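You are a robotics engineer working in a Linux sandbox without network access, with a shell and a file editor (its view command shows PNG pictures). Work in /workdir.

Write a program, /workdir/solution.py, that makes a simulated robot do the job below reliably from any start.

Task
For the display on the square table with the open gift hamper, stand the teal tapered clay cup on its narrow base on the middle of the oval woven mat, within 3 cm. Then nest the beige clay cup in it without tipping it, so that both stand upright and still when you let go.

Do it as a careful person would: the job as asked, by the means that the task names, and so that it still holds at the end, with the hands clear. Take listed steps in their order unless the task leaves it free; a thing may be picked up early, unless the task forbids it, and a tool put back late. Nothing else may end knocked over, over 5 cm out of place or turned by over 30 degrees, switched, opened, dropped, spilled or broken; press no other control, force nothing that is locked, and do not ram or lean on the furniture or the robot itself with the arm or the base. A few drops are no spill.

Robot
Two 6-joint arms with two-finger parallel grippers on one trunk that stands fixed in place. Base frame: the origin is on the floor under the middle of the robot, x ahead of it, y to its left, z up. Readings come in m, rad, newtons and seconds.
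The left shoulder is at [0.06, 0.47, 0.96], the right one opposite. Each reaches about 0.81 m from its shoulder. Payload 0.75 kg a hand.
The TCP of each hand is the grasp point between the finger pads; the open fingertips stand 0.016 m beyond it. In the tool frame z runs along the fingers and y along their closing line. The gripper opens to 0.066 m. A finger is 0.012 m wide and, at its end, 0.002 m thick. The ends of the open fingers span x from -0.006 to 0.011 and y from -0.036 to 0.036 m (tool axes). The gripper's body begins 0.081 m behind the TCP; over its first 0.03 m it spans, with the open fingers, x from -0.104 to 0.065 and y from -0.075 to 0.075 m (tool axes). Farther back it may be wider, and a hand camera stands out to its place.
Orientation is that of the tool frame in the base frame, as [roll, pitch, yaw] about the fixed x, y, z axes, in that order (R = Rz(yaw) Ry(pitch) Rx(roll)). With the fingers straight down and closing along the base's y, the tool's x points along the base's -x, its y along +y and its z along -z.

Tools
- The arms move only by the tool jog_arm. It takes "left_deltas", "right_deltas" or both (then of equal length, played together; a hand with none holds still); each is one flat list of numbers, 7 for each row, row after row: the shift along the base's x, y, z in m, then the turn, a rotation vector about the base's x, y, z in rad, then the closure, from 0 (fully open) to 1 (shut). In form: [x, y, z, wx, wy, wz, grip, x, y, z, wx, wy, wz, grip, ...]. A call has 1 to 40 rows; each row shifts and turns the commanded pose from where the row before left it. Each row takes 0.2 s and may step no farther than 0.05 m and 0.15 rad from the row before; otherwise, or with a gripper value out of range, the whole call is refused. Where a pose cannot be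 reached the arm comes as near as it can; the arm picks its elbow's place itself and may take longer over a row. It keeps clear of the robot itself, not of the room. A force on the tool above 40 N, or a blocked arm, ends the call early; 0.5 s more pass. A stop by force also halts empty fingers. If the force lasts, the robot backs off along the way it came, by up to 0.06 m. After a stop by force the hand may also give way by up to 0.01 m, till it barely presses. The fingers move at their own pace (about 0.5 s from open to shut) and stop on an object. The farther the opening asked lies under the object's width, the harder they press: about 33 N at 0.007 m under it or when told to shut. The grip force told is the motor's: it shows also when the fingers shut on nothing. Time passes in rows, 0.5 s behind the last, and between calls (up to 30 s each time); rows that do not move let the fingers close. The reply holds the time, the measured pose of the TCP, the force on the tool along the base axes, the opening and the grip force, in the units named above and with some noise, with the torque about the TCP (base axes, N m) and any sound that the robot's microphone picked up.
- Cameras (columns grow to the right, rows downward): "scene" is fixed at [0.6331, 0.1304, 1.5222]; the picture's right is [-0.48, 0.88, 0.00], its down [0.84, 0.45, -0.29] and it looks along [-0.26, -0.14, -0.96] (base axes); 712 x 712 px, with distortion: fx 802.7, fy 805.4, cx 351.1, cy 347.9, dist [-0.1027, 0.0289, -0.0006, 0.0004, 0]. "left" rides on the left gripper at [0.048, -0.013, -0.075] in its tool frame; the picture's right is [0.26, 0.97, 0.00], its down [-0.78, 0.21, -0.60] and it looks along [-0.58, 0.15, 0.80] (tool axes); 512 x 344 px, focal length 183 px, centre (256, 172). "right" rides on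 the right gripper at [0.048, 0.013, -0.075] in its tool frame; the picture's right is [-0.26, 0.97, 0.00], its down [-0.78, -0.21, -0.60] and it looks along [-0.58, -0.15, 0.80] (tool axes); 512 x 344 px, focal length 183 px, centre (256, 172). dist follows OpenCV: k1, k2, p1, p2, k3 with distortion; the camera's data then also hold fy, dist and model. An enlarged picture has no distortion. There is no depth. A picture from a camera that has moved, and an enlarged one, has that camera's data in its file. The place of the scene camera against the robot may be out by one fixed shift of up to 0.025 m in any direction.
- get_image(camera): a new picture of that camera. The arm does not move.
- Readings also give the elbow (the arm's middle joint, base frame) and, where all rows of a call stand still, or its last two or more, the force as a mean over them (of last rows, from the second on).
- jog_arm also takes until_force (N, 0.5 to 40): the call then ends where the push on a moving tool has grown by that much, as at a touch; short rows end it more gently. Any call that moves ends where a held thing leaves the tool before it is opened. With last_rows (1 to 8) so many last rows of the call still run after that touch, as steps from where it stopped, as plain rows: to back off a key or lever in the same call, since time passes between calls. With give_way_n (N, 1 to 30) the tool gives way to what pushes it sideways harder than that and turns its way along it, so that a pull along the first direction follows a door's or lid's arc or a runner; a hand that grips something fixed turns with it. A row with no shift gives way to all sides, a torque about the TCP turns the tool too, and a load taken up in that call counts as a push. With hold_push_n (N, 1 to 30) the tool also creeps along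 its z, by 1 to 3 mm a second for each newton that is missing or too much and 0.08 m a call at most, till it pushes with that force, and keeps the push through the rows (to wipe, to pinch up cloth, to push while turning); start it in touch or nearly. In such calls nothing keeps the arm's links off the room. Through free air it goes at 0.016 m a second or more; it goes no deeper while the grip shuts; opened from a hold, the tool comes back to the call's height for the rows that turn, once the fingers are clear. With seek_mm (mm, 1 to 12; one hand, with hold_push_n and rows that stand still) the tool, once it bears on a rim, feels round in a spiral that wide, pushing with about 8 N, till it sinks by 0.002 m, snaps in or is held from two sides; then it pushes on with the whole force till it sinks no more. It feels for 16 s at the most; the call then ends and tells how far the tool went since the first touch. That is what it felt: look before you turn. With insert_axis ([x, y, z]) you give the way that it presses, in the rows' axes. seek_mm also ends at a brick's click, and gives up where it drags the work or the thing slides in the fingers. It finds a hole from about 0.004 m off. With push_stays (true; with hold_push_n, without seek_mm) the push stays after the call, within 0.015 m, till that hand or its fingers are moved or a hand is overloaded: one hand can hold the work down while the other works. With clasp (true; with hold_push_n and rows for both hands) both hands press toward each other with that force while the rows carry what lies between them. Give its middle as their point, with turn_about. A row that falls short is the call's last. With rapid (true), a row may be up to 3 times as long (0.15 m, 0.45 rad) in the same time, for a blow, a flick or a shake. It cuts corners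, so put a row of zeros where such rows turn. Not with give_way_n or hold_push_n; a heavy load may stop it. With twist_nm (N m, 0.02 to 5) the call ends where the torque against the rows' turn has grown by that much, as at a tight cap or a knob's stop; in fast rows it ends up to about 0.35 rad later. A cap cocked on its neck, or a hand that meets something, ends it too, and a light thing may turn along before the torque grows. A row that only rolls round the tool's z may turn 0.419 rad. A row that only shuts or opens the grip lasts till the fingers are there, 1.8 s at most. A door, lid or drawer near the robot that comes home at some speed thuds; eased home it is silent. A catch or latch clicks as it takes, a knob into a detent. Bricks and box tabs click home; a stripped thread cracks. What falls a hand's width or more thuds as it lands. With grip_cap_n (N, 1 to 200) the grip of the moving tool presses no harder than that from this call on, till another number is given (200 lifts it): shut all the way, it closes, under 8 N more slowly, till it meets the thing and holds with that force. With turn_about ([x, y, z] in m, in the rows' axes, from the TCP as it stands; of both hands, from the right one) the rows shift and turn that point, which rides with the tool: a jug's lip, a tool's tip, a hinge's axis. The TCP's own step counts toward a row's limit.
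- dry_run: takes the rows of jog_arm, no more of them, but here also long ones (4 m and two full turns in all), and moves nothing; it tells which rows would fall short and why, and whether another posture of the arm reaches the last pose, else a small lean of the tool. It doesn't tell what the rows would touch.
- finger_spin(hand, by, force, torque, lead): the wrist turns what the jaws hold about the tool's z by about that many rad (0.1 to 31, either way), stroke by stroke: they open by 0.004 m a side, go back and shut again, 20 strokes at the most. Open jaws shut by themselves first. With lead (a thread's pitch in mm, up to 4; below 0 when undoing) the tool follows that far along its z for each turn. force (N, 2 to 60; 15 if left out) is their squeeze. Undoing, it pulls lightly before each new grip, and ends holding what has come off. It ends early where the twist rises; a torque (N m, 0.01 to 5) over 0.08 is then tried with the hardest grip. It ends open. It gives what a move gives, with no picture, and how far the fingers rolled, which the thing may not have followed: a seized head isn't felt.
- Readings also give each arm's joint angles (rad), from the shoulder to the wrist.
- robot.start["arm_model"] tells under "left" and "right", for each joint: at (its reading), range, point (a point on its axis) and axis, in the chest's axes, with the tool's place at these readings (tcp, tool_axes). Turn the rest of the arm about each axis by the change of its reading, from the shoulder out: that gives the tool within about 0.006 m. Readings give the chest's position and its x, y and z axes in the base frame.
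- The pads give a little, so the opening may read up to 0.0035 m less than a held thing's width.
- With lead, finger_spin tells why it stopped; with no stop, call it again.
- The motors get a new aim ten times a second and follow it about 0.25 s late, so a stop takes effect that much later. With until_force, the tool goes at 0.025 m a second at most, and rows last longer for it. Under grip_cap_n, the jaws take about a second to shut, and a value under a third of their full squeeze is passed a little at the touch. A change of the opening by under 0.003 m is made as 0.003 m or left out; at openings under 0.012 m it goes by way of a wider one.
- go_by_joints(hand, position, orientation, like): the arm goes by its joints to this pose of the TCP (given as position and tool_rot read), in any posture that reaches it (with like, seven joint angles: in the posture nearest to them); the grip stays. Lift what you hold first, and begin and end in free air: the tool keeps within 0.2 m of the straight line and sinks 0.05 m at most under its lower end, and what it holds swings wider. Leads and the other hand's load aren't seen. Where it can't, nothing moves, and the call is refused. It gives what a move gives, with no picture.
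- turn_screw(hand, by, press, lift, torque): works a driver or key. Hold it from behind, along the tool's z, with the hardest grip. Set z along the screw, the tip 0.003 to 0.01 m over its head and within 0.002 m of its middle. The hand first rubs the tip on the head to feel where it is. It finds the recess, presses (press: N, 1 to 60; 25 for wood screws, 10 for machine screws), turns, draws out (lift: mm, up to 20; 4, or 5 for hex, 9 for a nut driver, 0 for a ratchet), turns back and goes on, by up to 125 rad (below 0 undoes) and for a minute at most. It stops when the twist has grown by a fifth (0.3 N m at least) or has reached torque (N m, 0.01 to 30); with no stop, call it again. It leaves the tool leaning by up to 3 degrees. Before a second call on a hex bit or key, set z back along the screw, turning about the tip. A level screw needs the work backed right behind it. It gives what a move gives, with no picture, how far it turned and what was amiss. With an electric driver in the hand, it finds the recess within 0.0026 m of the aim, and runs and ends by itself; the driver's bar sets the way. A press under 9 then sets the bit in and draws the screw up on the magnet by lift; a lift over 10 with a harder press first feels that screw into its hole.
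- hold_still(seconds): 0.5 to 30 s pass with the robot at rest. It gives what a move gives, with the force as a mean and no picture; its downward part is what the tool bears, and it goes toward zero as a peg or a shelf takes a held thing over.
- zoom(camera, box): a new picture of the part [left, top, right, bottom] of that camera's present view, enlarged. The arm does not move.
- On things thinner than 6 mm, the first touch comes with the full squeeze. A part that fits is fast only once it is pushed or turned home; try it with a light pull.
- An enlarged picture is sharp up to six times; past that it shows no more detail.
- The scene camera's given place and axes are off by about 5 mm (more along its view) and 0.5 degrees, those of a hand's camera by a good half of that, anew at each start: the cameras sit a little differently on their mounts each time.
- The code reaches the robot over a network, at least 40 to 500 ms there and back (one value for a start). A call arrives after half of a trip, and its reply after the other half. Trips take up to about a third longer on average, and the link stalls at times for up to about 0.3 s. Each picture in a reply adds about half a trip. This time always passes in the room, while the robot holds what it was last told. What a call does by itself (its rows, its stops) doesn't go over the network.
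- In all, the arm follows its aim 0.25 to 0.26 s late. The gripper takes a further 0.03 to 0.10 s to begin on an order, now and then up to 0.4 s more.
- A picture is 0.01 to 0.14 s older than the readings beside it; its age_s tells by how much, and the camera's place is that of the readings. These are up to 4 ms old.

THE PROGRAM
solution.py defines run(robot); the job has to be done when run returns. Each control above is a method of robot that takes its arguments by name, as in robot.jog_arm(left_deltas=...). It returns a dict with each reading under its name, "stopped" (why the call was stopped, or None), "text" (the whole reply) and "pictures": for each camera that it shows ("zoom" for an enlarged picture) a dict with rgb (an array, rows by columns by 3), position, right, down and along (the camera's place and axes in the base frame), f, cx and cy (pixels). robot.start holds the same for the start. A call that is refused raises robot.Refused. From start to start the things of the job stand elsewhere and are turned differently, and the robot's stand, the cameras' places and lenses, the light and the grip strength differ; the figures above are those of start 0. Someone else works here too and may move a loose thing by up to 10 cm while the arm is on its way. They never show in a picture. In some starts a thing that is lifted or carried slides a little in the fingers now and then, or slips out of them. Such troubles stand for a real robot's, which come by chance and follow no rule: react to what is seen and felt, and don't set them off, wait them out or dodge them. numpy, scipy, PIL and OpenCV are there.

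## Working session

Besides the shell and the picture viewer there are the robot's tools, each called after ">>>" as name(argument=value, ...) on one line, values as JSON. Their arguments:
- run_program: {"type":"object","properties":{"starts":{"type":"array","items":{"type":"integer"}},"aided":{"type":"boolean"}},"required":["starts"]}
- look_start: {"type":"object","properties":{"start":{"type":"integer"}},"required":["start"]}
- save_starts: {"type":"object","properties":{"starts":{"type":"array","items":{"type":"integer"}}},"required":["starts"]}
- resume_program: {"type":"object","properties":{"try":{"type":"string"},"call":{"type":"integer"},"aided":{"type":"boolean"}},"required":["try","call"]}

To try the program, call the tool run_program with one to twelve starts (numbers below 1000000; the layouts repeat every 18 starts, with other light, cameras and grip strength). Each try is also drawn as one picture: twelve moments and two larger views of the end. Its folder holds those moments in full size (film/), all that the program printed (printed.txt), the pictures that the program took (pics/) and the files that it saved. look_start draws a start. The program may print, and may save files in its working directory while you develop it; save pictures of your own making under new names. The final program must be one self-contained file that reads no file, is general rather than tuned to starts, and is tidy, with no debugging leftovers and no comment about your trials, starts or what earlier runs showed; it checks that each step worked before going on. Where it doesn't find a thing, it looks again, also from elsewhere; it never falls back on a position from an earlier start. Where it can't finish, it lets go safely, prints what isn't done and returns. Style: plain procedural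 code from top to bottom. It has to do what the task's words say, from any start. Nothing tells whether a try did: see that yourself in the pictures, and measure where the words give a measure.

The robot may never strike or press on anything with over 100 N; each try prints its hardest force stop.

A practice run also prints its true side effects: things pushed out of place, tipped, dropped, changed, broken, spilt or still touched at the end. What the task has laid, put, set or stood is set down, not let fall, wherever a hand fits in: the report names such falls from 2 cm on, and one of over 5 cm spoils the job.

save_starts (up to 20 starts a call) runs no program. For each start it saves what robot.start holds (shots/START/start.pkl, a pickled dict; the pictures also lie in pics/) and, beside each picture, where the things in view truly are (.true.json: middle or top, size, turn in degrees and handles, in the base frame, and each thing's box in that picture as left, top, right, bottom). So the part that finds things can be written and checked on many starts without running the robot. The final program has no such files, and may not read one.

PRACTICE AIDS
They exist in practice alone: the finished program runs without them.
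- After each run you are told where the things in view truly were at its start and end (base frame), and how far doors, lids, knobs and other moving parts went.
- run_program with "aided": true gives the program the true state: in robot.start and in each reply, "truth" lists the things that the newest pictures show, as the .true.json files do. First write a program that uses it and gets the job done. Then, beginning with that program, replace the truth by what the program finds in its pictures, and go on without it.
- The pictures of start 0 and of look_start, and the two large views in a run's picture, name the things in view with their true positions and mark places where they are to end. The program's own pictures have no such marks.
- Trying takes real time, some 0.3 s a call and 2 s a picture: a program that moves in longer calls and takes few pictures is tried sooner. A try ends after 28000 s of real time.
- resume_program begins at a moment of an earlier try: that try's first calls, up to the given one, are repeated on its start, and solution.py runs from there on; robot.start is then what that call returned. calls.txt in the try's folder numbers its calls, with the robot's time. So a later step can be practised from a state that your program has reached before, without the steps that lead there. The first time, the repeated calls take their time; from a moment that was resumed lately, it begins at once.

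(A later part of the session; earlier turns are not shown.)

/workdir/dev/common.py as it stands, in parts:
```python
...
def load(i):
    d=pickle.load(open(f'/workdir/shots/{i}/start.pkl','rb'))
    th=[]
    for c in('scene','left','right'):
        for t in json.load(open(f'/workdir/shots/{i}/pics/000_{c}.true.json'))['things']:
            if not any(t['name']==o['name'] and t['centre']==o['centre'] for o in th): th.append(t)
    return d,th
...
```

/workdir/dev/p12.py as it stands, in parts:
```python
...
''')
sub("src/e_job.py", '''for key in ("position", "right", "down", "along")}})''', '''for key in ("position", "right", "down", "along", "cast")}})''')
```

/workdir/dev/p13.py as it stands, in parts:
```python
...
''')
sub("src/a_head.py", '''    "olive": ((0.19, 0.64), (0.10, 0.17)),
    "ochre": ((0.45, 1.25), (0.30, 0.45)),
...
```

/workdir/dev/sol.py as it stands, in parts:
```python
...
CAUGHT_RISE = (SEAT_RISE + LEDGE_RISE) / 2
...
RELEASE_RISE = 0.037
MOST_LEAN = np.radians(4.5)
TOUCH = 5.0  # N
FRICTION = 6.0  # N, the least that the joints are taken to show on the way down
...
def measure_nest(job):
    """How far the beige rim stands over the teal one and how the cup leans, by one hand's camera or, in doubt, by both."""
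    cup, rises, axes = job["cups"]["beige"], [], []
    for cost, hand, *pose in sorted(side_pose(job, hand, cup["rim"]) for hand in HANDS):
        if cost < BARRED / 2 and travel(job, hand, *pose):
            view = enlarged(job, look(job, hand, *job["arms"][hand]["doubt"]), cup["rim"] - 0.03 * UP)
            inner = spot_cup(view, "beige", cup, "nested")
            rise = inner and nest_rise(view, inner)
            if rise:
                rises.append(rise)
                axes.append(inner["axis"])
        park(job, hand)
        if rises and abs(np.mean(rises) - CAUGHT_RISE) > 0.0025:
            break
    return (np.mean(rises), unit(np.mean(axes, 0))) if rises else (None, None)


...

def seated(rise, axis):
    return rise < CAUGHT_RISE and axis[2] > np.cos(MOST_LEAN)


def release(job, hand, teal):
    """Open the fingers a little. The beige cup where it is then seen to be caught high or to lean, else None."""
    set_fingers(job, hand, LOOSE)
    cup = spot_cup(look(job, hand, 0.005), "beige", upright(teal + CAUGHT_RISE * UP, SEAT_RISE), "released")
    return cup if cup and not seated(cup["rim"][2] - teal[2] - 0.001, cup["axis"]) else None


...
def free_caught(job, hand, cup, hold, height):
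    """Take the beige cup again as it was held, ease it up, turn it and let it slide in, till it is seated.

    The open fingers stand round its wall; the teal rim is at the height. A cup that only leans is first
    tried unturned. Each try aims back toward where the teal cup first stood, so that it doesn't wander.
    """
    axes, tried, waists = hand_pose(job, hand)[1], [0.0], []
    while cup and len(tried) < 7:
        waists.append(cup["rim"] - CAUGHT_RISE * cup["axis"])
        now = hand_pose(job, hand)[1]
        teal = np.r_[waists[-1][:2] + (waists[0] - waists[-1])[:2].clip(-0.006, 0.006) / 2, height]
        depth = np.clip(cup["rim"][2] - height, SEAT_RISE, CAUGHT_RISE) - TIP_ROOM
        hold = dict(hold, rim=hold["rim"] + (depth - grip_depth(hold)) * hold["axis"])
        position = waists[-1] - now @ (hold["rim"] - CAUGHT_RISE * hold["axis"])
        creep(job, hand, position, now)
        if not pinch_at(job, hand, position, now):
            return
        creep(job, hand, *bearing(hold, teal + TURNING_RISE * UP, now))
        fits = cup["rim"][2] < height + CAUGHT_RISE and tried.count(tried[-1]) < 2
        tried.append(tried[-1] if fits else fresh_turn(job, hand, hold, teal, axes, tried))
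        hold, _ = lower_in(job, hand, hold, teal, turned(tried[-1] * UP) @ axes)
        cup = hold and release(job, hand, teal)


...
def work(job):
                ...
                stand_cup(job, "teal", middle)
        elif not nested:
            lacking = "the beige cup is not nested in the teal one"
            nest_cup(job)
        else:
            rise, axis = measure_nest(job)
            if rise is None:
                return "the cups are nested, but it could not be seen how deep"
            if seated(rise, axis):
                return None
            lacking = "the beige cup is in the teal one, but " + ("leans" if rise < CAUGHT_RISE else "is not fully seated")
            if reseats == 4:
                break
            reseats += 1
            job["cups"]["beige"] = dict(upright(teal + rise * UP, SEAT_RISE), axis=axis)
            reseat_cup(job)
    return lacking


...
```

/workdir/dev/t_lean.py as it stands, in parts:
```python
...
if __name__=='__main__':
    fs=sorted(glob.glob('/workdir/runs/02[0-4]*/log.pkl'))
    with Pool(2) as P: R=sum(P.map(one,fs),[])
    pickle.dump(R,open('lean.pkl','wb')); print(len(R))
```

>>> run_program(starts=[165,168,160,164,169,131], aided=true)

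```text
start 165: the program ran to its end; ended at 389 s after 434 calls; force stops 0; side effects: none; picture: runs/025_start165/film.png
truly, at the start (base frame, m): clay cup middle [0.54, -0.492, 0.661], turned 180.0 degrees; oval woven mat middle [0.318, -0.51, 0.623], turned 180.0 degrees; clay cup middle [0.203, -0.674, 0.661], turned 9.0 degrees; agarbatti stick middle [0.221, -0.537, 0.712], turned 180.0 degrees; snack jar middle [0.525, -0.589, 0.717], turned 145.0 degrees; snack jar middle [0.46, -0.634, 0.718], turned 153.0 degrees; incense box middle [0.491, -0.699, 0.756], turned -160.0 degrees; snack jar middle [0.546, -0.659, 0.736], turned 137.0 degrees; snack jar middle [0.359, -0.711, 0.726], turned 169.0 degrees; incense holder middle [0.212, -0.537, 0.641], turned 180.0 degrees; spice jar middle [0.431, -0.718, 0.725], turned 161.0 degrees; hamper insert middle [0.453, -0.678, 0.654], turned -147.0 degrees; hamper box middle [0.468, -0.7, 0.672], turned -147.0 degrees; hamper lid middle [0.517, -0.776, 0.763], turned -147.0 degrees; incense box middle [0.225, -0.757, 0.737], turned 172.0 degrees
truly, at the end (base frame, m): clay cup middle [0.308, -0.502, 0.667], turned 108.0 degrees; oval woven mat middle [0.318, -0.51, 0.623], turned 180.0 degrees; clay cup middle [0.309, -0.502, 0.705], turned -36.0 degrees; agarbatti stick middle [0.221, -0.537, 0.712], turned 180.0 degrees; snack jar middle [0.46, -0.634, 0.718], turned 153.0 degrees; snack jar middle [0.525, -0.589, 0.717], turned 145.0 degrees; incense holder middle [0.212, -0.537, 0.641], turned 180.0 degrees; snack jar middle [0.359, -0.711, 0.726], turned 169.0 degrees; spice jar middle [0.431, -0.718, 0.725], turned 161.0 degrees; hamper insert middle [0.453, -0.678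, 0.654], turned -147.0 degrees; incense box middle [0.491, -0.699, 0.756], turned -160.0 degrees; snack jar middle [0.546, -0.659, 0.736], turned 137.0 degrees; hamper box middle [0.468, -0.7, 0.672], turned -147.0 degrees; incense box middle [0.225, -0.757, 0.737], turned 172.0 degrees; display table middle [0.378, -0.664, 0.31], turned 180.0 degrees; hamper lid middle [0.517, -0.776, 0.763], turned -147.0 degrees
37: h38 (38 t3,2 y1) -> (36 t0,4 y0) seen 35/2.8
46: h45 (46 t0,2 y0) -> (36 t0,4 y0) seen 35/4.3
42: h42 (43 t1,2 y0) -> (36 t0,4 y0) seen 35/3.5
37: h38 (38 t1,2 y0) -> (36 t0,3 y0) seen 35/1.6
46: h47 (47 t1,2 y0) -> (36 t0,4 y0) seen 36/3.2
42: h42 (43 t0,2 y0) -> (34 t0,0 y0) seen 33/0.7
37: h38 (37 t3,2 y-1) -> (37 t0,5 y-1) seen 35/3.5
46: h47 (48 t0,2 y-1) -> (34 t0,1 y0) seen 34/1.5
42: h42 (42 t2,2 y0) -> (38 t0,8 y0) seen 36/6.0
37: h38 (36 t5,2 y0) -> (35 t0,1 y0) seen 35/1.6
46: h46 (45 t1,2 y0) -> (37 t0,7 y0) seen 37/5.9
42: h42 (40 t11,3 y1) -> (37 t5,4 y-1) seen 39/2.6
 
S teal:r21 d-2 S beige:r14 in44(44 t4,2 y12) rel44/3°(45 t0,5 y12) in39(41 t3,3 y-5) rel40/4°(41 t0,4 y-5) | 389s 434 calls cpu 43

start 168: the program ran to its end; ended at 520 s after 436 calls; force stops 0; side effects: none; picture: runs/025_start168/film.png
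truly, at the start (base frame, m): clay cup middle [0.3, 0.709, 0.661], turned -90.0 degrees; oval woven mat middle [0.318, 0.487, 0.623], turned -90.0 degrees; clay cup middle [0.468, 0.373, 0.661], turned 66.0 degrees; agarbatti stick middle [0.345, 0.39, 0.712], turned -90.0 degrees; snack jar middle [0.519, 0.528, 0.726], turned -101.0 degrees; incense box middle [0.565, 0.394, 0.737], turned -98.0 degrees; snack jar middle [0.441, 0.629, 0.718], turned -117.0 degrees; incense holder middle [0.345, 0.381, 0.641], turned -90.0 degrees; spice jar middle [0.526, 0.601, 0.725], turned -109.0 degrees; incense box middle [0.507, 0.66, 0.756], turned -70.0 degrees; snack jar middle [0.397, 0.694, 0.717], turned -125.0 degrees; snack jar middle [0.467, 0.715, 0.736], turned -133.0 degrees; hamper insert middle [0.485, 0.622, 0.654], turned -57.0 degrees; hamper lid middle [0.584, 0.686, 0.763], turned -57.0 degrees; hamper box middle [0.508, 0.637, 0.672], turned -57.0 degrees
truly, at the end (base frame, m): clay cup middle [0.315, 0.488, 0.667], turned -118.0 degrees; oval woven mat middle [0.318, 0.487, 0.623], turned -90.0 degrees; clay cup middle [0.315, 0.489, 0.701], turned 98.0 degrees; agarbatti stick middle [0.345, 0.39, 0.712], turned -90.0 degrees; incense holder middle [0.345, 0.381, 0.641], turned -90.0 degrees; snack jar middle [0.519, 0.528, 0.726], turned -101.0 degrees; snack jar middle [0.441, 0.629, 0.718], turned -117.0 degrees; spice jar middle [0.526, 0.601, 0.725], turned -109.0 degrees; incense box middle [0.565, 0.394, 0.737], turned -98.0 degrees; snack jar middle [0.397, 0.694, 0.717], turned -125.0 degrees; hamper insert middle [0.485, 0.622, 0.654], turned -57.0 degrees; incense box middle [0.507, 0.66, 0.756], turned -70.0 degrees; hamper box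 middle [0.508, 0.637, 0.672], turned -57.0 degrees; snack jar middle [0.467, 0.715, 0.736], turned -133.0 degrees; display table middle [0.472, 0.547, 0.31], turned -90.0 degrees; hamper lid middle [0.584, 0.686, 0.763], turned -57.0 degrees
37: h38 (36 t3,2 y0) -> (35 t0,2 y0) seen 36/1.9
46: h47 (45 t0,1 y1) -> (35 t0,2 y0) seen 36/2.2
42: h42 (40 t2,1 y0) -> (34 t0,0 y0) seen 36/1.4
37: h37 (35 t1,1 y0) -> (35 t0,2 y0) seen 37/1.2
46: h46 (45 t0,1 y0) -> (38 t0,8 y0) seen 37/5.5
42: h42 (40 t1,1 y0) -> (35 t0,2 y0) seen 36/1.5
37: h38 (37 t2,5 y0) -> (37 t0,4 y0) seen 37/3.0
46: h46 (47 t0,2 y0) -> (36 t0,3 y0) seen 36/3.4
42: h42 (40 t3,1 y1) -> (36 t0,4 y0) seen 37/2.7
37: h38 (36 t1,1 y0) -> (35 t0,1 y0) seen 35/1.3
46: h47 (43 t3,2 y0) -> (36 t0,4 y0) seen 37/4.0
42: h42 (38 t1,1 y0) -> (34 t0,0 y0) seen 35/0.5
 
S teal:l28 lost S teal:l28 lost S teal:l35 d+1 S beige:l-7 in38(36 t4,2 y0) rel38/3°(37 t0,5 y0) | 520s 436 calls cpu 61

start 160: the program ran to its end; ended at 706 s after 810 calls; force stops 0; side effects: none; picture: runs/025_start160/film.png
truly, at the start (base frame, m): clay cup middle [0.621, 0.197, 0.661], turned -135.0 degrees; oval woven mat middle [0.477, 0.027, 0.623], turned -135.0 degrees; clay cup middle [0.491, -0.177, 0.661], turned -49.0 degrees; agarbatti stick middle [0.427, -0.061, 0.712], turned -135.0 degrees; incense box middle [0.585, -0.214, 0.737], turned -143.0 degrees; incense holder middle [0.421, -0.067, 0.641], turned -135.0 degrees; snack jar middle [0.648, -0.086, 0.726], turned -146.0 degrees; snack jar middle [0.665, 0.04, 0.718], turned -162.0 degrees; spice jar middle [0.704, -0.04, 0.725], turned -154.0 degrees; incense box middle [0.733, 0.016, 0.756], turned -115.0 degrees; hamper insert middle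 [0.691, 0.004, 0.654], turned -102.0 degrees; snack jar middle [0.679, 0.117, 0.717], turned -170.0 degrees; hamper box middle [0.717, -0.001, 0.672], turned -102.0 degrees; snack jar middle [0.743, 0.083, 0.736], turned -178.0 degrees; hamper lid middle [0.806, -0.02, 0.763], turned -102.0 degrees
truly, at the end (base frame, m): clay cup middle [0.492, 0.012, 0.667], turned 166.0 degrees; oval woven mat middle [0.476, 0.027, 0.623], turned -135.0 degrees; clay cup middle [0.492, 0.012, 0.704], turned -86.0 degrees; snack jar middle [0.665, 0.04, 0.718], turned -162.0 degrees; incense holder middle [0.42, -0.067, 0.641], turned -135.0 degrees; snack jar middle [0.679, 0.117, 0.717], turned -170.0 degrees; snack jar middle [0.648, -0.086, 0.726], turned -146.0 degrees; spice jar middle [0.704, -0.04, 0.725], turned -154.0 degrees; hamper insert middle [0.691, 0.004, 0.654], turned -102.0 degrees; incense box middle [0.733, 0.016, 0.756], turned -115.0 degrees; snack jar middle [0.743, 0.083, 0.736], turned -178.0 degrees; hamper box middle [0.717, -0.001, 0.672], turned -102.0 degrees; incense box middle [0.585, -0.214, 0.737], turned -143.0 degrees; display table middle [0.628, -0.04, 0.31], turned -135.0 degrees; hamper lid middle [0.806, -0.02, 0.763], turned -102.0 degrees
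37: h40 (37 t5,1 y-1) -> (36 t0,4 y0) seen 37/3.7
46: h43 (42 t2,1 y0) -> (35 t0,2 y0) seen 36/1.8
42: h42 (40 t3,1 y-1) -> (36 t0,3 y-1) seen 36/2.8
37: h42 (39 t1,1 y0) -> (35 t0,1 y0) seen 35/0.6
46: h44 (45 t0,0 y0) -> (36 t0,4 y0) seen 37/3.5
42: h43 (41 t2,1 y0) -> (34 t0,0 y0) seen 35/0.5
37: h53 (51 t2,2 y0) -> (34 t0,0 y0) seen 36/0.4
46: h44 (39 t6,1 y1) -> (37 t0,6 y0) seen 38/5.1
42: h41 (38 t6,1 y0) -> (37 t1,5 y0) seen 38/4.5
37: h37 (36 t2,3 y0) -> (36 t0,3 y0) seen 36/3.1
46: h47 (45 t3,3 y0) -> (34 t0,0 y0) seen 35/0.5
42: h43 (41 t5,2 y1) -> (37 t0,6 y0) seen 38/5.7
 
S teal:l28 d+1 S beige:r28 lost S beige:r28 in44(44 t1,2 y11) rel43/2°(44 t0,3 y11) in47(45 t3,1 y-7) rel38/6°(37 t0,7 y0) in53(51 t2,2 y0) rel37/2°(35 t0,2 y0) #240 slide-6 | 706s 810 calls cpu 52

start 164: the program ran to its end; ended at 693 s after 698 calls; force stops 11, the hardest at 40 N; side effects: none; picture: runs/025_start164/film.png
truly, at the start (base frame, m): clay cup middle [0.573, 0.22, 0.661], turned -135.0 degrees; oval woven mat middle [0.429, 0.05, 0.623], turned -135.0 degrees; clay cup middle [0.457, -0.145, 0.661], turned -142.0 degrees; agarbatti stick middle [0.38, -0.038, 0.712], turned -135.0 degrees; incense holder middle [0.373, -0.044, 0.641], turned -135.0 degrees; incense box middle [0.538, -0.19, 0.737], turned -143.0 degrees; snack jar middle [0.631, 0.14, 0.717], turned -170.0 degrees; snack jar middle [0.601, -0.063, 0.726], turned -146.0 degrees; snack jar middle [0.617, 0.064, 0.718], turned -162.0 degrees; snack jar middle [0.696, 0.106, 0.736], turned -178.0 degrees; spice jar middle [0.656, -0.016, 0.725], turned -154.0 degrees; incense box middle [0.686, 0.039, 0.756], turned -115.0 degrees
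truly, at the end (base frame, m): clay cup middle [0.434, 0.03, 0.667], turned -139.0 degrees; oval woven mat middle [0.428, 0.05, 0.623], turned -135.0 degrees; clay cup middle [0.434, 0.03, 0.703], turned 149.0 degrees; incense holder middle [0.372, -0.044, 0.641], turned -135.0 degrees; snack jar middle [0.617, 0.064, 0.718], turned -162.0 degrees; snack jar middle [0.601, -0.063, 0.726], turned -146.0 degrees; snack jar middle [0.631, 0.14, 0.717], turned -170.0 degrees; spice jar middle [0.656, -0.016, 0.725], turned -154.0 degrees; hamper insert middle [0.643, 0.028, 0.654], turned -102.0 degrees; incense box middle [0.686, 0.039, 0.756], turned -115.0 degrees; incense box middle [0.538, -0.19, 0.737], turned -143.0 degrees; snack jar middle [0.696, 0.106, 0.736], turned -178.0 degrees; hamper box middle [0.67, 0.022, 0.672], turned -102.0 degrees; display table middle [0.581, -0.016, 0.31], turned -135.0 degrees; hamper lid middle [0.758, 0.003, 0.763], turned -102.0 degrees
37: h39 (36 t4,4 y1) -> (34 t0,0 y0) seen 33/0.2
46: h46 (47 t1,2 y1) -> (37 t0,7 y0) seen 36/6.7
42: h42 (44 t0,1 y1) -> (34 t0,0 y0) seen 33/1.2
37: h38 (37 t4,1 y0) -> (36 t0,2 y0) seen 35/2.6
46: h43 (42 t2,2 y-1) -> (34 t0,1 y0) seen 34/1.1
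42: h63 (63 t0,2 y0) -> (36 t0,5 y0) seen 36/4.2
37: h42 (41 t2,3 y0) -> (37 t0,7 y0) seen 36/6.4
46: h54 (52 t4,3 y-1) -> (34 t0,0 y0) seen 34/1.1
42: h50 (50 t0,3 y2) -> (34 t0,0 y0) seen 34/0.9
37: h50 (48 t4,3 y1) -> (37 t0,6 y0) seen 36/2.3
46: h55 (55 t0,3 y1) -> (37 t0,5 y0) seen 37/4.6
42: h42 (38 t5,2 y0) -> (36 t0,4 y0) seen 35/3.2
 
S teal:l14 d+1 S beige:r28 in43(44 t1,2 y14) rel43/2°(45 t0,3 y14) in43(43 t2,1 y9) rel42/1°(44 t0,1 y9) in41(41 t2,2 y1) rel34/3°(36 t0,3 y0) #280!stopped in row 1 (right hand): the force on the to #317!stopped in row 1 (right hand): the force on the to #358!stopped in row 1 (right hand): the force on the to #362!stopped in row 1 (right hand): the force on the to #391!stopped in row 1 (right hand): the force on the to #415!stopped in row 1 (right hand): the force on the to #418!stopped in row 2 (right hand): the force on the to #507 slide-7 #598!stopped in row 1 (right hand): the force on the to #614!stopped in row 1 (right hand): the force on the to #694!stopped in row 1 (right hand): the force on the to #697!stopped in row 2 (right hand): the force on the to | 693s 698 calls cpu 45

start 169: the program ran to its end; ended at 465 s after 459 calls; force stops 13, the hardest at 40 N; side effects: none; picture: runs/025_start169/film.png
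truly, at the start (base frame, m): clay cup middle [0.573, 0.219, 0.661], turned -135.0 degrees; oval woven mat middle [0.428, 0.05, 0.623], turned -135.0 degrees; clay cup middle [0.473, -0.135, 0.661], turned 128.0 degrees; agarbatti stick middle [0.379, -0.038, 0.712], turned -135.0 degrees; incense box middle [0.537, -0.191, 0.737], turned -143.0 degrees; snack jar middle [0.6, -0.063, 0.726], turned -146.0 degrees; incense holder middle [0.373, -0.044, 0.641], turned -135.0 degrees; spice jar middle [0.656, -0.017, 0.725], turned -154.0 degrees; snack jar middle [0.616, 0.063, 0.718], turned -162.0 degrees; incense box middle [0.685, 0.038, 0.756], turned -115.0 degrees; snack jar middle [0.631, 0.14, 0.717], turned -170.0 degrees; hamper insert middle [0.643, 0.027, 0.654], turned -102.0 degrees; hamper lid middle [0.758, 0.002, 0.763], turned -102.0 degrees; hamper box middle [0.669, 0.021, 0.672], turned -102.0 degrees; snack jar middle [0.695, 0.106, 0.736], turned -178.0 degrees; display table middle [0.58, -0.017, 0.31], turned -135.0 degrees
truly, at the end (base frame, m): clay cup middle [0.433, 0.042, 0.667], turned -127.0 degrees; oval woven mat middle [0.428, 0.049, 0.623], turned -135.0 degrees; clay cup middle [0.433, 0.042, 0.704], turned 161.0 degrees; incense holder middle [0.372, -0.045, 0.641], turned -135.0 degrees; snack jar middle [0.6, -0.063, 0.726], turned -146.0 degrees; snack jar middle [0.616, 0.063, 0.718], turned -162.0 degrees; incense box middle [0.537, -0.191, 0.737], turned -143.0 degrees; spice jar middle [0.656, -0.017, 0.725], turned -154.0 degrees; snack jar middle [0.631, 0.14, 0.717], turned -170.0 degrees; hamper insert middle [0.643, 0.027, 0.654], turned -102.0 degrees; incense box middle [0.685, 0.038, 0.756], turned -115.0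 degrees; hamper box middle [0.669, 0.021, 0.672], turned -102.0 degrees; snack jar middle [0.695, 0.106, 0.736], turned -178.0 degrees; display table middle [0.58, -0.017, 0.31], turned -135.0 degrees; hamper lid middle [0.758, 0.002, 0.763], turned -102.0 degrees
37: h37 (34 t1,1 y0) -> (35 t0,1 y0) seen 34/2.0
46: h46 (43 t1,1 y0) -> (36 t0,4 y0) seen 36/3.7
42: h39 (37 t0,1 y0) -> (35 t0,1 y0) seen 35/1.5
37: h37 (35 t1,1 y0) -> (35 t0,1 y0) seen 35/1.7
46: h66 (34 t1,1 y0) -> (34 t0,0 y0) seen 35/1.4
42: h65 (34 t1,1 y0) -> (34 t0,0 y0) seen 35/1.4
37: h42 (40 t0,0 y0) -> (35 t0,2 y0) seen 35/0.8
46: h47 (33 t0,0 y0) -> (34 t0,0 y0) seen 34/1.3
42: h36 (35 t0,1 y0) -> (35 t0,1 y0) seen 35/2.1
37: h43 (41 t1,2 y0) -> (34 t0,0 y0) seen 35/1.8
46: h47 (42 t2,2 y0) -> (34 t0,0 y0) seen 34/1.4
42: h41 (39 t4,3 y0) -> (37 t0,5 y0) seen 37/4.1
 
S teal:l21 d+2 S beige:r-14 in44(41 t3,1 y5) rel35/3°(35 t0,2 y0) #111 slide+6 #149 slide+6 #228 slide+8 #255!stopped in row 1 (right hand): the force on the to #259!stopped in row 1 (right hand): the force on the to #281!stopped in row 1 (right hand): the force on the to #285!stopped in row 1 (right hand): the force on the to #308!stopped in row 1 (right hand): the force on the to #340!stopped in row 1 (right hand): the force on the to #341!stopped in row 3 (right hand): the force on the to #367!stopped in row 1 (right hand): the force on the to #370!stopped in row 1 (right hand): the force on the to #371 slide+6 #397!stopped in row 1 (right hand): the force on the to #403!stopped in row 1 (right hand): the force on the to #416!stopped in row 1 (right hand): the force on the to #440!stopped in row 1 (right hand): the force on the to | 465s 459 calls cpu 42

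start 131: the program ran to its end; ended at 716 s after 563 calls; force stops 0; side effects: none; picture: runs/025_start131/film.png
truly, at the start (base frame, m): clay cup middle [0.59, 0.189, 0.661], turned -27.0 degrees; oval woven mat middle [0.452, -0.002, 0.623], turned -135.0 degrees; clay cup middle [0.497, -0.18, 0.661], turned 27.0 degrees; agarbatti stick middle [0.402, -0.09, 0.712], turned -135.0 degrees; incense box middle [0.561, -0.243, 0.737], turned -143.0 degrees; incense holder middle [0.396, -0.096, 0.641], turned -135.0 degrees; snack jar middle [0.623, -0.115, 0.726], turned -146.0 degrees; snack jar middle [0.64, 0.011, 0.718], turned -162.0 degrees; spice jar middle [0.679, -0.068, 0.725], turned -154.0 degrees; incense box middle [0.708, -0.013, 0.756], turned -115.0 degrees; snack jar middle [0.654, 0.088, 0.717], turned -170.0 degrees; hamper insert middle [0.666, -0.025, 0.654], turned -102.0 degrees; hamper box middle [0.692, -0.03, 0.672], turned -102.0 degrees; snack jar middle [0.718, 0.054, 0.736], turned -178.0 degrees; hamper lid middle [0.781, -0.049, 0.763], turned -102.0 degrees
truly, at the end (base frame, m): clay cup middle [0.448, -0.001, 0.667], turned -42.0 degrees; oval woven mat middle [0.451, -0.003, 0.623], turned -135.0 degrees; clay cup middle [0.448, -0.001, 0.701], turned 30.0 degrees; agarbatti stick middle [0.402, -0.09, 0.712], turned -135.0 degrees; incense holder middle [0.395, -0.097, 0.641], turned -135.0 degrees; snack jar middle [0.623, -0.115, 0.726], turned -146.0 degrees; snack jar middle [0.64, 0.011, 0.718], turned -162.0 degrees; spice jar middle [0.679, -0.068, 0.725], turned -154.0 degrees; incense box middle [0.561, -0.243, 0.737], turned -143.0 degrees; snack jar middle [0.654, 0.088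, 0.717], turned -170.0 degrees; hamper insert middle [0.666, -0.025, 0.654], turned -102.0 degrees; incense box middle [0.708, -0.013, 0.756], turned -115.0 degrees; hamper box middle [0.692, -0.03, 0.672], turned -102.0 degrees; snack jar middle [0.718, 0.054, 0.736], turned -178.0 degrees; display table middle [0.603, -0.069, 0.31], turned -135.0 degrees; hamper lid middle [0.781, -0.049, 0.763], turned -102.0 degrees
37: h38 (36 t0,1 y0) -> (34 t0,1 y0) seen 35/0.6
46: h46 (43 t1,2 y0) -> (38 t0,8 y0) seen 37/5.6
42: h42 (38 t1,2 y0) -> (34 t0,1 y0) seen 36/1.1
37: h37 (34 t1,2 y0) -> (35 t0,1 y0) seen 36/1.4
46: h45 (42 t0,1 y-1) -> (34 t0,1 y0) seen 36/1.9
42: h42 (39 t1,2 y0) -> (35 t0,2 y0) seen 36/1.5
37: h37 (34 t1,2 y0) -> (35 t0,1 y0) seen 36/1.0
46: h46 (44 t0,1 y0) -> (34 t0,0 y0) seen 35/0.4
42: h41 (40 t3,2 y0) -> (34 t0,0 y0) seen 35/0.9
37: h40 (37 t0,1 y0) -> (34 t0,0 y0) seen 35/0.7
46: h45 (43 t0,1 y-2) -> (35 t0,1 y0) seen 35/1.4
42: h40 (40 t2,1 y0) -> (34 t0,0 y0) seen 34/0.9
 
S teal:l28 d+5 S beige:r21 lost S beige:r-7 #81 slide-6 in47(45 t1,2 y17) rel46/3°(45 t0,3 y17) in37(35 t0,1 y0) rel36/1°(35 t0,1 y0) #434 slide+9 | 716s 563 calls cpu 53
```

```bash
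cd /workdir/dev && sed -i 's#02\[0-4\]\*#025*#; s#lean.pkl#lean25.pkl#' t_lean.py && timeout 500 python t_lean.py && python - <<'E'
import pickle,numpy as np
np.set_printoptions(suppress=True,precision=1,linewidth=220)
R=pickle.load(open('/workdir/dev/lean25.pkl','rb'))
from collections import defaultdict
G=defaultdict(list)
for r in R:
    rise=1000*(r['rel']['rim']-r['aim'])[2]
    if rise<39.5: G[r['f']].append(np.degrees(r['rel']['axis'][:2]))
A=[];B=[]
for f,v in G.items():
    v=np.array(v); print(f,' '.join('(%.0f,%.0f)'%tuple(x) for x in v),'mean',v.mean(0))
    A+=list(v[:-1]);B+=list(v[1:])
A=np.array(A);B=np.array(B); print('lag-1 regression',(A*B).sum()/(A*A).sum())
m=np.linalg.norm(A,axis=1)>3.2; print(m.sum(),(A[m]*B[m]).sum()/(A[m]**2).sum(), (np.linalg.norm(B[m],axis=1)>3.2).mean(), (np.linalg.norm(B,axis=1)>3.2).mean())
E
```

```text
90
025_start131 (1,-1) (1,-0) (0,-1) (6,0) (1,0) (1,-0) (2,-0) (1,-1) (1,1) (-0,-0) (-0,1) (-1,0) (-1,1) (-1,0) mean [0.7 0.1]
025_start160 (1,6) (2,0) (1,0) (1,3) (1,-1) (-2,2) (0,-0) (2,3) (-1,0) (0,0) (5,-2) (3,-4) (-1,-3) (1,0) (3,-5) mean [ 1.  -0.1]
025_start164 (-2,-2) (-2,-2) (-0,0) (1,-7) (1,-1) (2,1) (0,-1) (-2,4) (-4,-5) (1,-0) (1,0) (-2,-2) (2,4) (-0,-3) mean [-0.3 -1. ]
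025_start165 (3,-1) (-3,3) (3,-1) (-2,-0) (-3,-0) (0,1) (-2,-3) (1,1) (0,-6) (-1,1) (-6,1) (-2,-1) mean [-1.  -0.5]
025_start168 (-0,-3) (-0,-3) (-0,2) (2,-2) (1,1) (1,-1) (-5,-1) (-1,1) (-2,-2) (2,3) (-3,0) (-1,1) (4,2) (0,0) mean [-0.2 -0.2]
025_start169 (1,-3) (1,-3) (1,-2) (4,-0) (1,-1) (1,-1) (1,-1) (1,-1) (1,-0) (-0,-1) (1,-2) (1,-2) (0,-1) (4,-1) mean [ 1.2 -1.3]
lag-1 regression 0.036736400778365964
19 0.0034732242328108804 0.21052631578947367 0.2727272727272727
```

```bash
cd /workdir && python - <<'E'
def rep(p,a,b):
    s=open(p).read(); assert s.count(a)==1,(a,s.count(a)); open(p,'w').write(s.replace(a,b))
rep('src/a_head.py','MOST_LEAN = np.radians(4.5)\n','MOST_RISE = 0.038\nMOST_LEAN = np.radians(4.5)\nMOST_LEAN_FROM_ABOVE = np.radians(3.4)  # that view shows less of a lean than there is\n')
rep('src/e_job.py','''def seated(rise, axis):
    return rise < CAUGHT_RISE and axis[2] > np.cos(MOST_LEAN)''','''def seated(rise, axis, most_lean):
    return rise < MOST_RISE and axis[2] > np.cos(most_lean)''')
rep('src/e_job.py','not seated(cup["rim"][2] - teal[2] - 0.001, cup["axis"])','not seated(cup["rim"][2] - teal[2] - 0.001, cup["axis"], MOST_LEAN_FROM_ABOVE)')
rep('src/e_job.py','if seated(rise, axis):','if seated(rise, axis, MOST_LEAN):')
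rep('src/e_job.py','("leans" if rise < CAUGHT_RISE else','("leans" if rise < MOST_RISE else')
rep('src/e_job.py','abs(np.mean(rises) - CAUGHT_RISE) > 0.0025','abs(np.mean(rises) - MOST_RISE) > 0.0016')
rep('src/e_job.py','tried.count(tried[-1]) < 2','tried.count(tried[-1]) < 4')
E
bash dev/build.sh dev/shim.py && python -m pyflakes dev/sol.py 2>&1 | head; awk 'length>135' dev/sol.py
```

```text
python3.13: No module named pyflakes
```

>>> run_program(starts=[165,166,171,172,173,174,175,176,177,178,179,180])

```text
start 165: the program ran to its end; ended at 176 s after 134 calls; force stops 0; side effects: none; picture: runs/026_start165/film.png
truly, at the start (base frame, m): clay cup middle [0.54, -0.492, 0.661], turned 180.0 degrees; oval woven mat middle [0.318, -0.51, 0.623], turned 180.0 degrees; clay cup middle [0.203, -0.674, 0.661], turned 9.0 degrees; agarbatti stick middle [0.221, -0.537, 0.712], turned 180.0 degrees; snack jar middle [0.525, -0.589, 0.717], turned 145.0 degrees; snack jar middle [0.46, -0.634, 0.718], turned 153.0 degrees; incense box middle [0.491, -0.699, 0.756], turned -160.0 degrees; snack jar middle [0.546, -0.659, 0.736], turned 137.0 degrees; snack jar middle [0.359, -0.711, 0.726], turned 169.0 degrees; incense holder middle [0.212, -0.537, 0.641], turned 180.0 degrees; spice jar middle [0.431, -0.718, 0.725], turned 161.0 degrees; hamper insert middle [0.453, -0.678, 0.654], turned -147.0 degrees; hamper box middle [0.468, -0.7, 0.672], turned -147.0 degrees; hamper lid middle [0.517, -0.776, 0.763], turned -147.0 degrees; incense box middle [0.225, -0.757, 0.737], turned 172.0 degrees
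truly, at the end (base frame, m): clay cup middle [0.32, -0.508, 0.667], turned 145.0 degrees; oval woven mat middle [0.318, -0.51, 0.623], turned 180.0 degrees; clay cup middle [0.32, -0.508, 0.701], turned 1.0 degrees; agarbatti stick middle [0.221, -0.537, 0.712], turned 180.0 degrees
Done: the cups stand nested on the middle of the mat.
S teal:r21 d-2 S beige:r7 in44 rel45/2° in38 rel35/2° S rise 33.0/0.8° | 176s 134 calls cpu 36

start 166: the program ran to its end; ended at 192 s after 109 calls; force stops 0; side effects: none; picture: runs/026_start166/film.png
truly, at the start (base frame, m): clay cup middle [0.597, 0.158, 0.661], turned 55.0 degrees; oval woven mat middle [0.465, -0.015, 0.623], turned -135.0 degrees; clay cup middle [0.498, -0.202, 0.661], turned -127.0 degrees; agarbatti stick middle [0.416, -0.103, 0.712], turned -135.0 degrees; incense box middle [0.574, -0.256, 0.737], turned -143.0 degrees; incense holder middle [0.409, -0.11, 0.641], turned -135.0 degrees; snack jar middle [0.637, -0.128, 0.726], turned -146.0 degrees; snack jar middle [0.667, 0.075, 0.717], turned -170.0 degrees; spice jar middle [0.693, -0.082, 0.725], turned -154.0 degrees; snack jar middle [0.653, -0.002, 0.718], turned -162.0 degrees; incense box middle [0.722, -0.027, 0.756], turned -115.0 degrees; snack jar middle [0.732, 0.041, 0.736], turned -178.0 degrees; hamper insert middle [0.679, -0.038, 0.654], turned -102.0 degrees
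truly, at the end (base frame, m): clay cup middle [0.469, -0.016, 0.667], turned 41.0 degrees; oval woven mat middle [0.465, -0.015, 0.623], turned -135.0 degrees; clay cup middle [0.469, -0.016, 0.702], turned 149.0 degrees; agarbatti stick middle [0.416, -0.103, 0.712], turned -135.0 degrees; incense holder middle [0.409, -0.11, 0.641], turned -135.0 degrees
Done: the cups stand nested on the middle of the mat.
S teal:l28 d+2 S beige:r21 in38 rel33/0° S rise 33.0/1.6° | 192s 109 calls cpu 35

start 171: the program ran to its end; ended at 185 s after 120 calls; force stops 0; side effects: none; picture: runs/026_start171/film.png
truly, at the start (base frame, m): clay cup middle [0.621, 0.222, 0.661], turned 128.0 degrees; oval woven mat middle [0.468, 0.018, 0.623], turned -135.0 degrees; clay cup middle [0.511, -0.187, 0.661], turned -135.0 degrees; agarbatti stick middle [0.419, -0.069, 0.712], turned -135.0 degrees; incense box middle [0.577, -0.222, 0.737], turned -143.0 degrees; incense holder middle [0.412, -0.076, 0.641], turned -135.0 degrees; snack jar middle [0.639, -0.094, 0.726], turned -146.0 degrees; snack jar middle [0.656, 0.032, 0.718], turned -162.0 degrees; spice jar middle [0.695, -0.048, 0.725], turned -154.0 degrees; incense box middle [0.724, 0.007, 0.756], turned -115.0 degrees; snack jar middle [0.67, 0.109, 0.717], turned -170.0 degrees; hamper insert middle [0.682, -0.004, 0.654], turned -102.0 degrees; hamper box middle [0.709, -0.01, 0.672], turned -102.0 degrees; snack jar middle [0.735, 0.075, 0.736], turned -178.0 degrees; hamper lid middle [0.797, -0.029, 0.763], turned -102.0 degrees
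truly, at the end (base frame, m): clay cup middle [0.468, 0.017, 0.667], turned 106.0 degrees; oval woven mat middle [0.468, 0.019, 0.623], turned -135.0 degrees; clay cup middle [0.468, 0.017, 0.701], turned 178.0 degrees; agarbatti stick middle [0.419, -0.069, 0.712], turned -135.0 degrees
Done: the cups stand nested on the middle of the mat.
S teal:l28 d+6 S #52 no-beige-standing beige:r-14 lost S beige:r28 in36 rel31/0° S rise 33.5/0.3° | 185s 120 calls cpu 39

start 172: the program ran to its end; ended at 183 s after 134 calls; force stops 0; side effects: none; picture: runs/026_start172/film.png
truly, at the start (base frame, m): clay cup middle [0.599, 0.204, 0.661], turned 128.0 degrees; oval woven mat middle [0.465, 0.015, 0.623], turned -135.0 degrees; clay cup middle [0.511, -0.162, 0.661], turned -29.0 degrees; agarbatti stick middle [0.415, -0.073, 0.712], turned -135.0 degrees; incense box middle [0.573, -0.225, 0.737], turned -143.0 degrees; incense holder middle [0.409, -0.079, 0.641], turned -135.0 degrees; snack jar middle [0.636, -0.098, 0.726], turned -146.0 degrees; spice jar middle [0.692, -0.051, 0.725], turned -154.0 degrees; snack jar middle [0.653, 0.029, 0.718], turned -162.0 degrees; incense box middle [0.721, 0.004, 0.756], turned -115.0 degrees; hamper insert middle [0.679, -0.008, 0.654], turned -102.0 degrees; snack jar middle [0.667, 0.105, 0.717], turned -170.0 degrees
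truly, at the end (base frame, m): clay cup middle [0.468, 0.016, 0.667], turned 104.0 degrees; oval woven mat middle [0.465, 0.015, 0.623], turned -135.0 degrees; clay cup middle [0.468, 0.017, 0.702], turned -76.0 degrees; agarbatti stick middle [0.415, -0.072, 0.712], turned -135.0 degrees
Done: the cups stand nested on the middle of the mat.
S teal:l28 #30 slide-15 d+1 S beige:r21 #72 slide-6 in45 rel46/3° in37 rel36/1° S rise 34.0/1.4° | 183s 134 calls cpu 36

start 173: the program ran to its end; ended at 155 s after 107 calls; force stops 0; side effects: none; picture: runs/026_start173/film.png
truly, at the start (base frame, m): clay cup middle [0.61, 0.206, 0.661], turned 59.0 degrees; oval woven mat middle [0.465, 0.015, 0.623], turned -135.0 degrees; clay cup middle [0.484, -0.179, 0.661], turned 150.0 degrees; agarbatti stick middle [0.415, -0.073, 0.712], turned -135.0 degrees; incense box middle [0.573, -0.226, 0.737], turned -143.0 degrees; incense holder middle [0.409, -0.079, 0.641], turned -135.0 degrees; snack jar middle [0.636, -0.098, 0.726], turned -146.0 degrees; spice jar middle [0.692, -0.052, 0.725], turned -154.0 degrees; snack jar middle [0.653, 0.028, 0.718], turned -162.0 degrees; incense box middle [0.721, 0.004, 0.756], turned -115.0 degrees; hamper insert middle [0.679, -0.008, 0.654], turned -102.0 degrees; snack jar middle [0.667, 0.105, 0.717], turned -170.0 degrees; hamper lid middle [0.794, -0.032, 0.763], turned -102.0 degrees; hamper box middle [0.705, -0.013, 0.672], turned -102.0 degrees
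truly, at the end (base frame, m): clay cup middle [0.471, 0.012, 0.667], turned 33.0 degrees; oval woven mat middle [0.465, 0.015, 0.623], turned -135.0 degrees; clay cup middle [0.471, 0.012, 0.702], turned 105.0 degrees; agarbatti stick middle [0.415, -0.073, 0.712], turned -135.0 degrees
Done: the cups stand nested on the middle of the mat.
S teal:l28 d+1 S beige:r28 in35 rel34/1° S rise 34.0/1.4° | 155s 107 calls cpu 32

start 174: the program ran to its end; ended at 692 s after 552 calls; force stops 0; side effects: none; picture: runs/026_start174/film.png
truly, at the start (base frame, m): clay cup middle [0.571, 0.192, 0.661], turned -135.0 degrees; oval woven mat middle [0.427, 0.023, 0.623], turned -135.0 degrees; clay cup middle [0.453, -0.169, 0.661], turned -130.0 degrees; snack jar middle [0.629, 0.113, 0.717], turned -170.0 degrees; agarbatti stick middle [0.378, -0.065, 0.712], turned -135.0 degrees; snack jar middle [0.615, 0.036, 0.718], turned -162.0 degrees; snack jar middle [0.694, 0.079, 0.736], turned -178.0 degrees; incense box middle [0.536, -0.218, 0.737], turned -143.0 degrees; incense box middle [0.683, 0.011, 0.756], turned -115.0 degrees; snack jar middle [0.598, -0.09, 0.726], turned -146.0 degrees; incense holder middle [0.371, -0.071, 0.641], turned -135.0 degrees; spice jar middle [0.654, -0.044, 0.725], turned -154.0 degrees; hamper insert middle [0.641, 0.0, 0.654], turned -102.0 degrees; hamper lid middle [0.756, -0.025, 0.763], turned -102.0 degrees; hamper box middle [0.668, -0.006, 0.672], turned -102.0 degrees
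truly, at the end (base frame, m): clay cup middle [0.446, 0.016, 0.667], turned -142.0 degrees; oval woven mat middle [0.43, 0.021, 0.623], turned -135.0 degrees; clay cup middle [0.446, 0.016, 0.701], turned -70.0 degrees; agarbatti stick middle [0.381, -0.067, 0.712], turned -135.0 degrees
Done: the cups stand nested on the middle of the mat.
S teal:l21 d+2 S beige:r-7 in46 rel44/4° in43 rel41/2° in44 rel43/2° in43 rel42/3° in43 rel42/2° in44 rel42/1° in44 rel42/2° S rise 43.0/3.3° beige:l14 #341 slide+13 in44 rel41/2° in46 rel44/1° in49 rel50/2° in50 rel50/1° in50 rel50/2° in47 rel48/3° S rise 33.0/0.4° | 692s 552 calls cpu 61

start 175: the program ran to its end; ended at 229 s after 177 calls; force stops 1, the hardest at 40 N; side effects: none; picture: runs/026_start175/film.png
truly, at the start (base frame, m): clay cup middle [0.579, 0.226, 0.661], turned -135.0 degrees; oval woven mat middle [0.435, 0.056, 0.623], turned -135.0 degrees; clay cup middle [0.45, -0.146, 0.661], turned 124.0 degrees; agarbatti stick middle [0.385, -0.032, 0.712], turned -135.0 degrees; snack jar middle [0.637, 0.146, 0.717], turned -170.0 degrees; snack jar middle [0.623, 0.069, 0.718], turned -162.0 degrees; incense holder middle [0.379, -0.038, 0.641], turned -135.0 degrees; snack jar middle [0.701, 0.112, 0.736], turned -178.0 degrees; incense box middle [0.691, 0.045, 0.756], turned -115.0 degrees; incense box middle [0.544, -0.185, 0.737], turned -143.0 degrees; spice jar middle [0.662, -0.011, 0.725], turned -154.0 degrees; snack jar middle [0.606, -0.057, 0.726], turned -146.0 degrees; hamper insert middle [0.649, 0.033, 0.654], turned -102.0 degrees; hamper lid middle [0.764, 0.009, 0.763], turned -102.0 degrees; hamper box middle [0.675, 0.028, 0.672], turned -102.0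 degrees
truly, at the end (base frame, m): clay cup middle [0.428, 0.053, 0.667], turned -174.0 degrees; oval woven mat middle [0.435, 0.056, 0.623], turned -135.0 degrees; clay cup middle [0.428, 0.053, 0.703], turned 150.0 degrees; agarbatti stick middle [0.385, -0.031, 0.712], turned -135.0 degrees
Done: the cups stand nested on the middle of the mat.
S teal:l14 lost S teal:l14 d+2 S beige:r-14 in46 rel44/4° in46 rel44/2° #145!stopped in row 1 (right hand): the force on the to in39 rel36/3° S rise 33.5/3.1° | 229s 177 calls cpu 39

start 176: the program ran to its end; ended at 173 s after 106 calls; force stops 0; side effects: none; picture: runs/026_start176/film.png
truly, at the start (base frame, m): clay cup middle [0.576, 0.223, 0.661], turned 54.0 degrees; oval woven mat middle [0.426, 0.024, 0.623], turned -135.0 degrees; clay cup middle [0.462, -0.148, 0.661], turned -45.0 degrees; agarbatti stick middle [0.376, -0.064, 0.712], turned -135.0 degrees; incense holder middle [0.37, -0.07, 0.641], turned -135.0 degrees; snack jar middle [0.628, 0.114, 0.717], turned -170.0 degrees; incense box middle [0.535, -0.216, 0.737], turned -143.0 degrees; snack jar middle [0.614, 0.038, 0.718], turned -162.0 degrees; snack jar middle [0.597, -0.089, 0.726], turned -146.0 degrees; snack jar middle [0.692, 0.08, 0.736], turned -178.0 degrees; incense box middle [0.682, 0.013, 0.756], turned -115.0 degrees; spice jar middle [0.653, -0.042, 0.725], turned -154.0 degrees
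truly, at the end (base frame, m): clay cup middle [0.426, 0.03, 0.667], turned 45.0 degrees; oval woven mat middle [0.426, 0.024, 0.623], turned -135.0 degrees; clay cup middle [0.427, 0.029, 0.702], turned -99.0 degrees; agarbatti stick middle [0.376, -0.064, 0.712], turned -135.0 degrees
Done: the cups stand nested on the middle of the mat.
S teal:l21 d+1 S beige:r21 in35 rel34/1° S rise 33.5/0.9° | 173s 106 calls cpu 30

start 177: the program ran to its end; ended at 167 s after 105 calls; force stops 0; side effects: none; picture: runs/026_start177/film.png
truly, at the start (base frame, m): clay cup middle [0.555, 0.197, 0.661], turned 34.0 degrees; oval woven mat middle [0.431, 0.019, 0.623], turned -135.0 degrees; clay cup middle [0.461, -0.17, 0.661], turned 94.0 degrees; agarbatti stick middle [0.381, -0.069, 0.712], turned -135.0 degrees; incense box middle [0.54, -0.221, 0.737], turned -143.0 degrees; incense holder middle [0.375, -0.075, 0.641], turned -135.0 degrees; snack jar middle [0.602, -0.094, 0.726], turned -146.0 degrees; snack jar middle [0.633, 0.109, 0.717], turned -170.0 degrees; snack jar middle [0.619, 0.033, 0.718], turned -162.0 degrees; snack jar middle [0.697, 0.075, 0.736], turned -178.0 degrees; spice jar middle [0.658, -0.047, 0.725], turned -154.0 degrees; incense box middle [0.687, 0.008, 0.756], turned -115.0 degrees
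truly, at the end (base frame, m): clay cup middle [0.43, 0.015, 0.667], turned 22.0 degrees; oval woven mat middle [0.431, 0.019, 0.623], turned -135.0 degrees; clay cup middle [0.43, 0.015, 0.703], turned 130.0 degrees; agarbatti stick middle [0.381, -0.069, 0.712], turned -135.0 degrees; incense holder middle [0.375, -0.075, 0.641], turned -135.0 degrees
Done: the cups stand nested on the middle of the mat.
S teal:l21 d-2 S beige:r-7 in38 rel36/3° S rise 35.0/3.0° | 167s 105 calls cpu 33

start 178: the program ran to its end; ended at 131 s after 98 calls; force stops 0; side effects: none; picture: runs/026_start178/film.png
truly, at the start (base frame, m): clay cup middle [0.621, 0.197, 0.661], turned -135.0 degrees; oval woven mat middle [0.477, 0.027, 0.623], turned -135.0 degrees; clay cup middle [0.491, -0.177, 0.661], turned -49.0 degrees; agarbatti stick middle [0.427, -0.061, 0.712], turned -135.0 degrees; incense box middle [0.585, -0.214, 0.737], turned -143.0 degrees; incense holder middle [0.421, -0.067, 0.641], turned -135.0 degrees; snack jar middle [0.648, -0.086, 0.726], turned -146.0 degrees; snack jar middle [0.679, 0.117, 0.717], turned -170.0 degrees; spice jar middle [0.704, -0.04, 0.725], turned -154.0 degrees; snack jar middle [0.665, 0.04, 0.718], turned -162.0 degrees; incense box middle [0.733, 0.016, 0.756], turned -115.0 degrees; hamper insert middle [0.691, 0.004, 0.654], turned -102.0 degrees; snack jar middle [0.743, 0.083, 0.736], turned -178.0 degrees
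truly, at the end (base frame, m): clay cup middle [0.473, 0.033, 0.667], turned -139.0 degrees; oval woven mat middle [0.477, 0.027, 0.623], turned -135.0 degrees; clay cup middle [0.473, 0.033, 0.702], turned -103.0 degrees; agarbatti stick middle [0.427, -0.061, 0.712], turned -135.0 degrees
Done: the cups stand nested on the middle of the mat.
S teal:l28 d+1 S beige:r28 in38 rel38/2° S rise 34.5/1.6° | 131s 98 calls cpu 31

start 179: the program ran to its end; ended at 187 s after 116 calls; force stops 0; side effects: none; picture: runs/026_start179/film.png
truly, at the start (base frame, m): clay cup middle [0.625, 0.205, 0.661], turned 30.0 degrees; oval woven mat middle [0.496, 0.024, 0.623], turned -135.0 degrees; clay cup middle [0.527, -0.16, 0.661], turned 33.0 degrees; agarbatti stick middle [0.447, -0.064, 0.712], turned -135.0 degrees; incense holder middle [0.441, -0.07, 0.641], turned -135.0 degrees; snack jar middle [0.699, 0.114, 0.717], turned -170.0 degrees; incense box middle [0.605, -0.216, 0.737], turned -143.0 degrees; snack jar middle [0.684, 0.038, 0.718], turned -162.0 degrees; snack jar middle [0.668, -0.089, 0.726], turned -146.0 degrees
truly, at the end (base frame, m): clay cup middle [0.497, 0.018, 0.667], turned -4.0 degrees; oval woven mat middle [0.496, 0.024, 0.623], turned -135.0 degrees; clay cup middle [0.497, 0.018, 0.702], turned -4.0 degrees; agarbatti stick middle [0.447, -0.064, 0.712], turned -135.0 degrees
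Done: the cups stand nested on the middle of the mat.
S teal:l28 lost S teal:l28 d+2 S beige:r28 in38 rel34/1° S rise 35.0/0.9° | 187s 116 calls cpu 40

start 180: the program ran to its end; ended at 248 s after 230 calls; force stops 0; side effects: none; picture: runs/026_start180/film.png
truly, at the start (base frame, m): clay cup middle [0.587, 0.177, 0.661], turned -135.0 degrees; oval woven mat middle [0.443, 0.007, 0.623], turned -135.0 degrees; clay cup middle [0.486, -0.17, 0.661], turned 137.0 degrees; agarbatti stick middle [0.393, -0.081, 0.712], turned -135.0 degrees; incense holder middle [0.387, -0.087, 0.641], turned -135.0 degrees; incense box middle [0.552, -0.233, 0.737], turned -143.0 degrees; snack jar middle [0.645, 0.097, 0.717], turned -170.0 degrees; snack jar middle [0.614, -0.106, 0.726], turned -146.0 degrees; snack jar middle [0.631, 0.021, 0.718], turned -162.0 degrees; snack jar middle [0.709, 0.063, 0.736], turned -178.0 degrees; spice jar middle [0.67, -0.059, 0.725], turned -154.0 degrees; incense box middle [0.699, -0.004, 0.756], turned -115.0 degrees
truly, at the end (base frame, m): clay cup middle [0.45, 0.01, 0.667], turned -172.0 degrees; oval woven mat middle [0.443, 0.007, 0.623], turned -135.0 degrees; clay cup middle [0.45, 0.01, 0.702], turned 80.0 degrees; agarbatti stick middle [0.393, -0.081, 0.712], turned -135.0 degrees
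Done: the cups stand nested on the middle of the mat.
S teal:l28 #23 slide-11 #26 slide-10 d+1 S beige:r21 in43 rel43/2° in46 rel46/2° in44 rel44/1° in43 rel43/3° in38 rel35/1° S rise 33.5/0.9° | 248s 230 calls cpu 37
```

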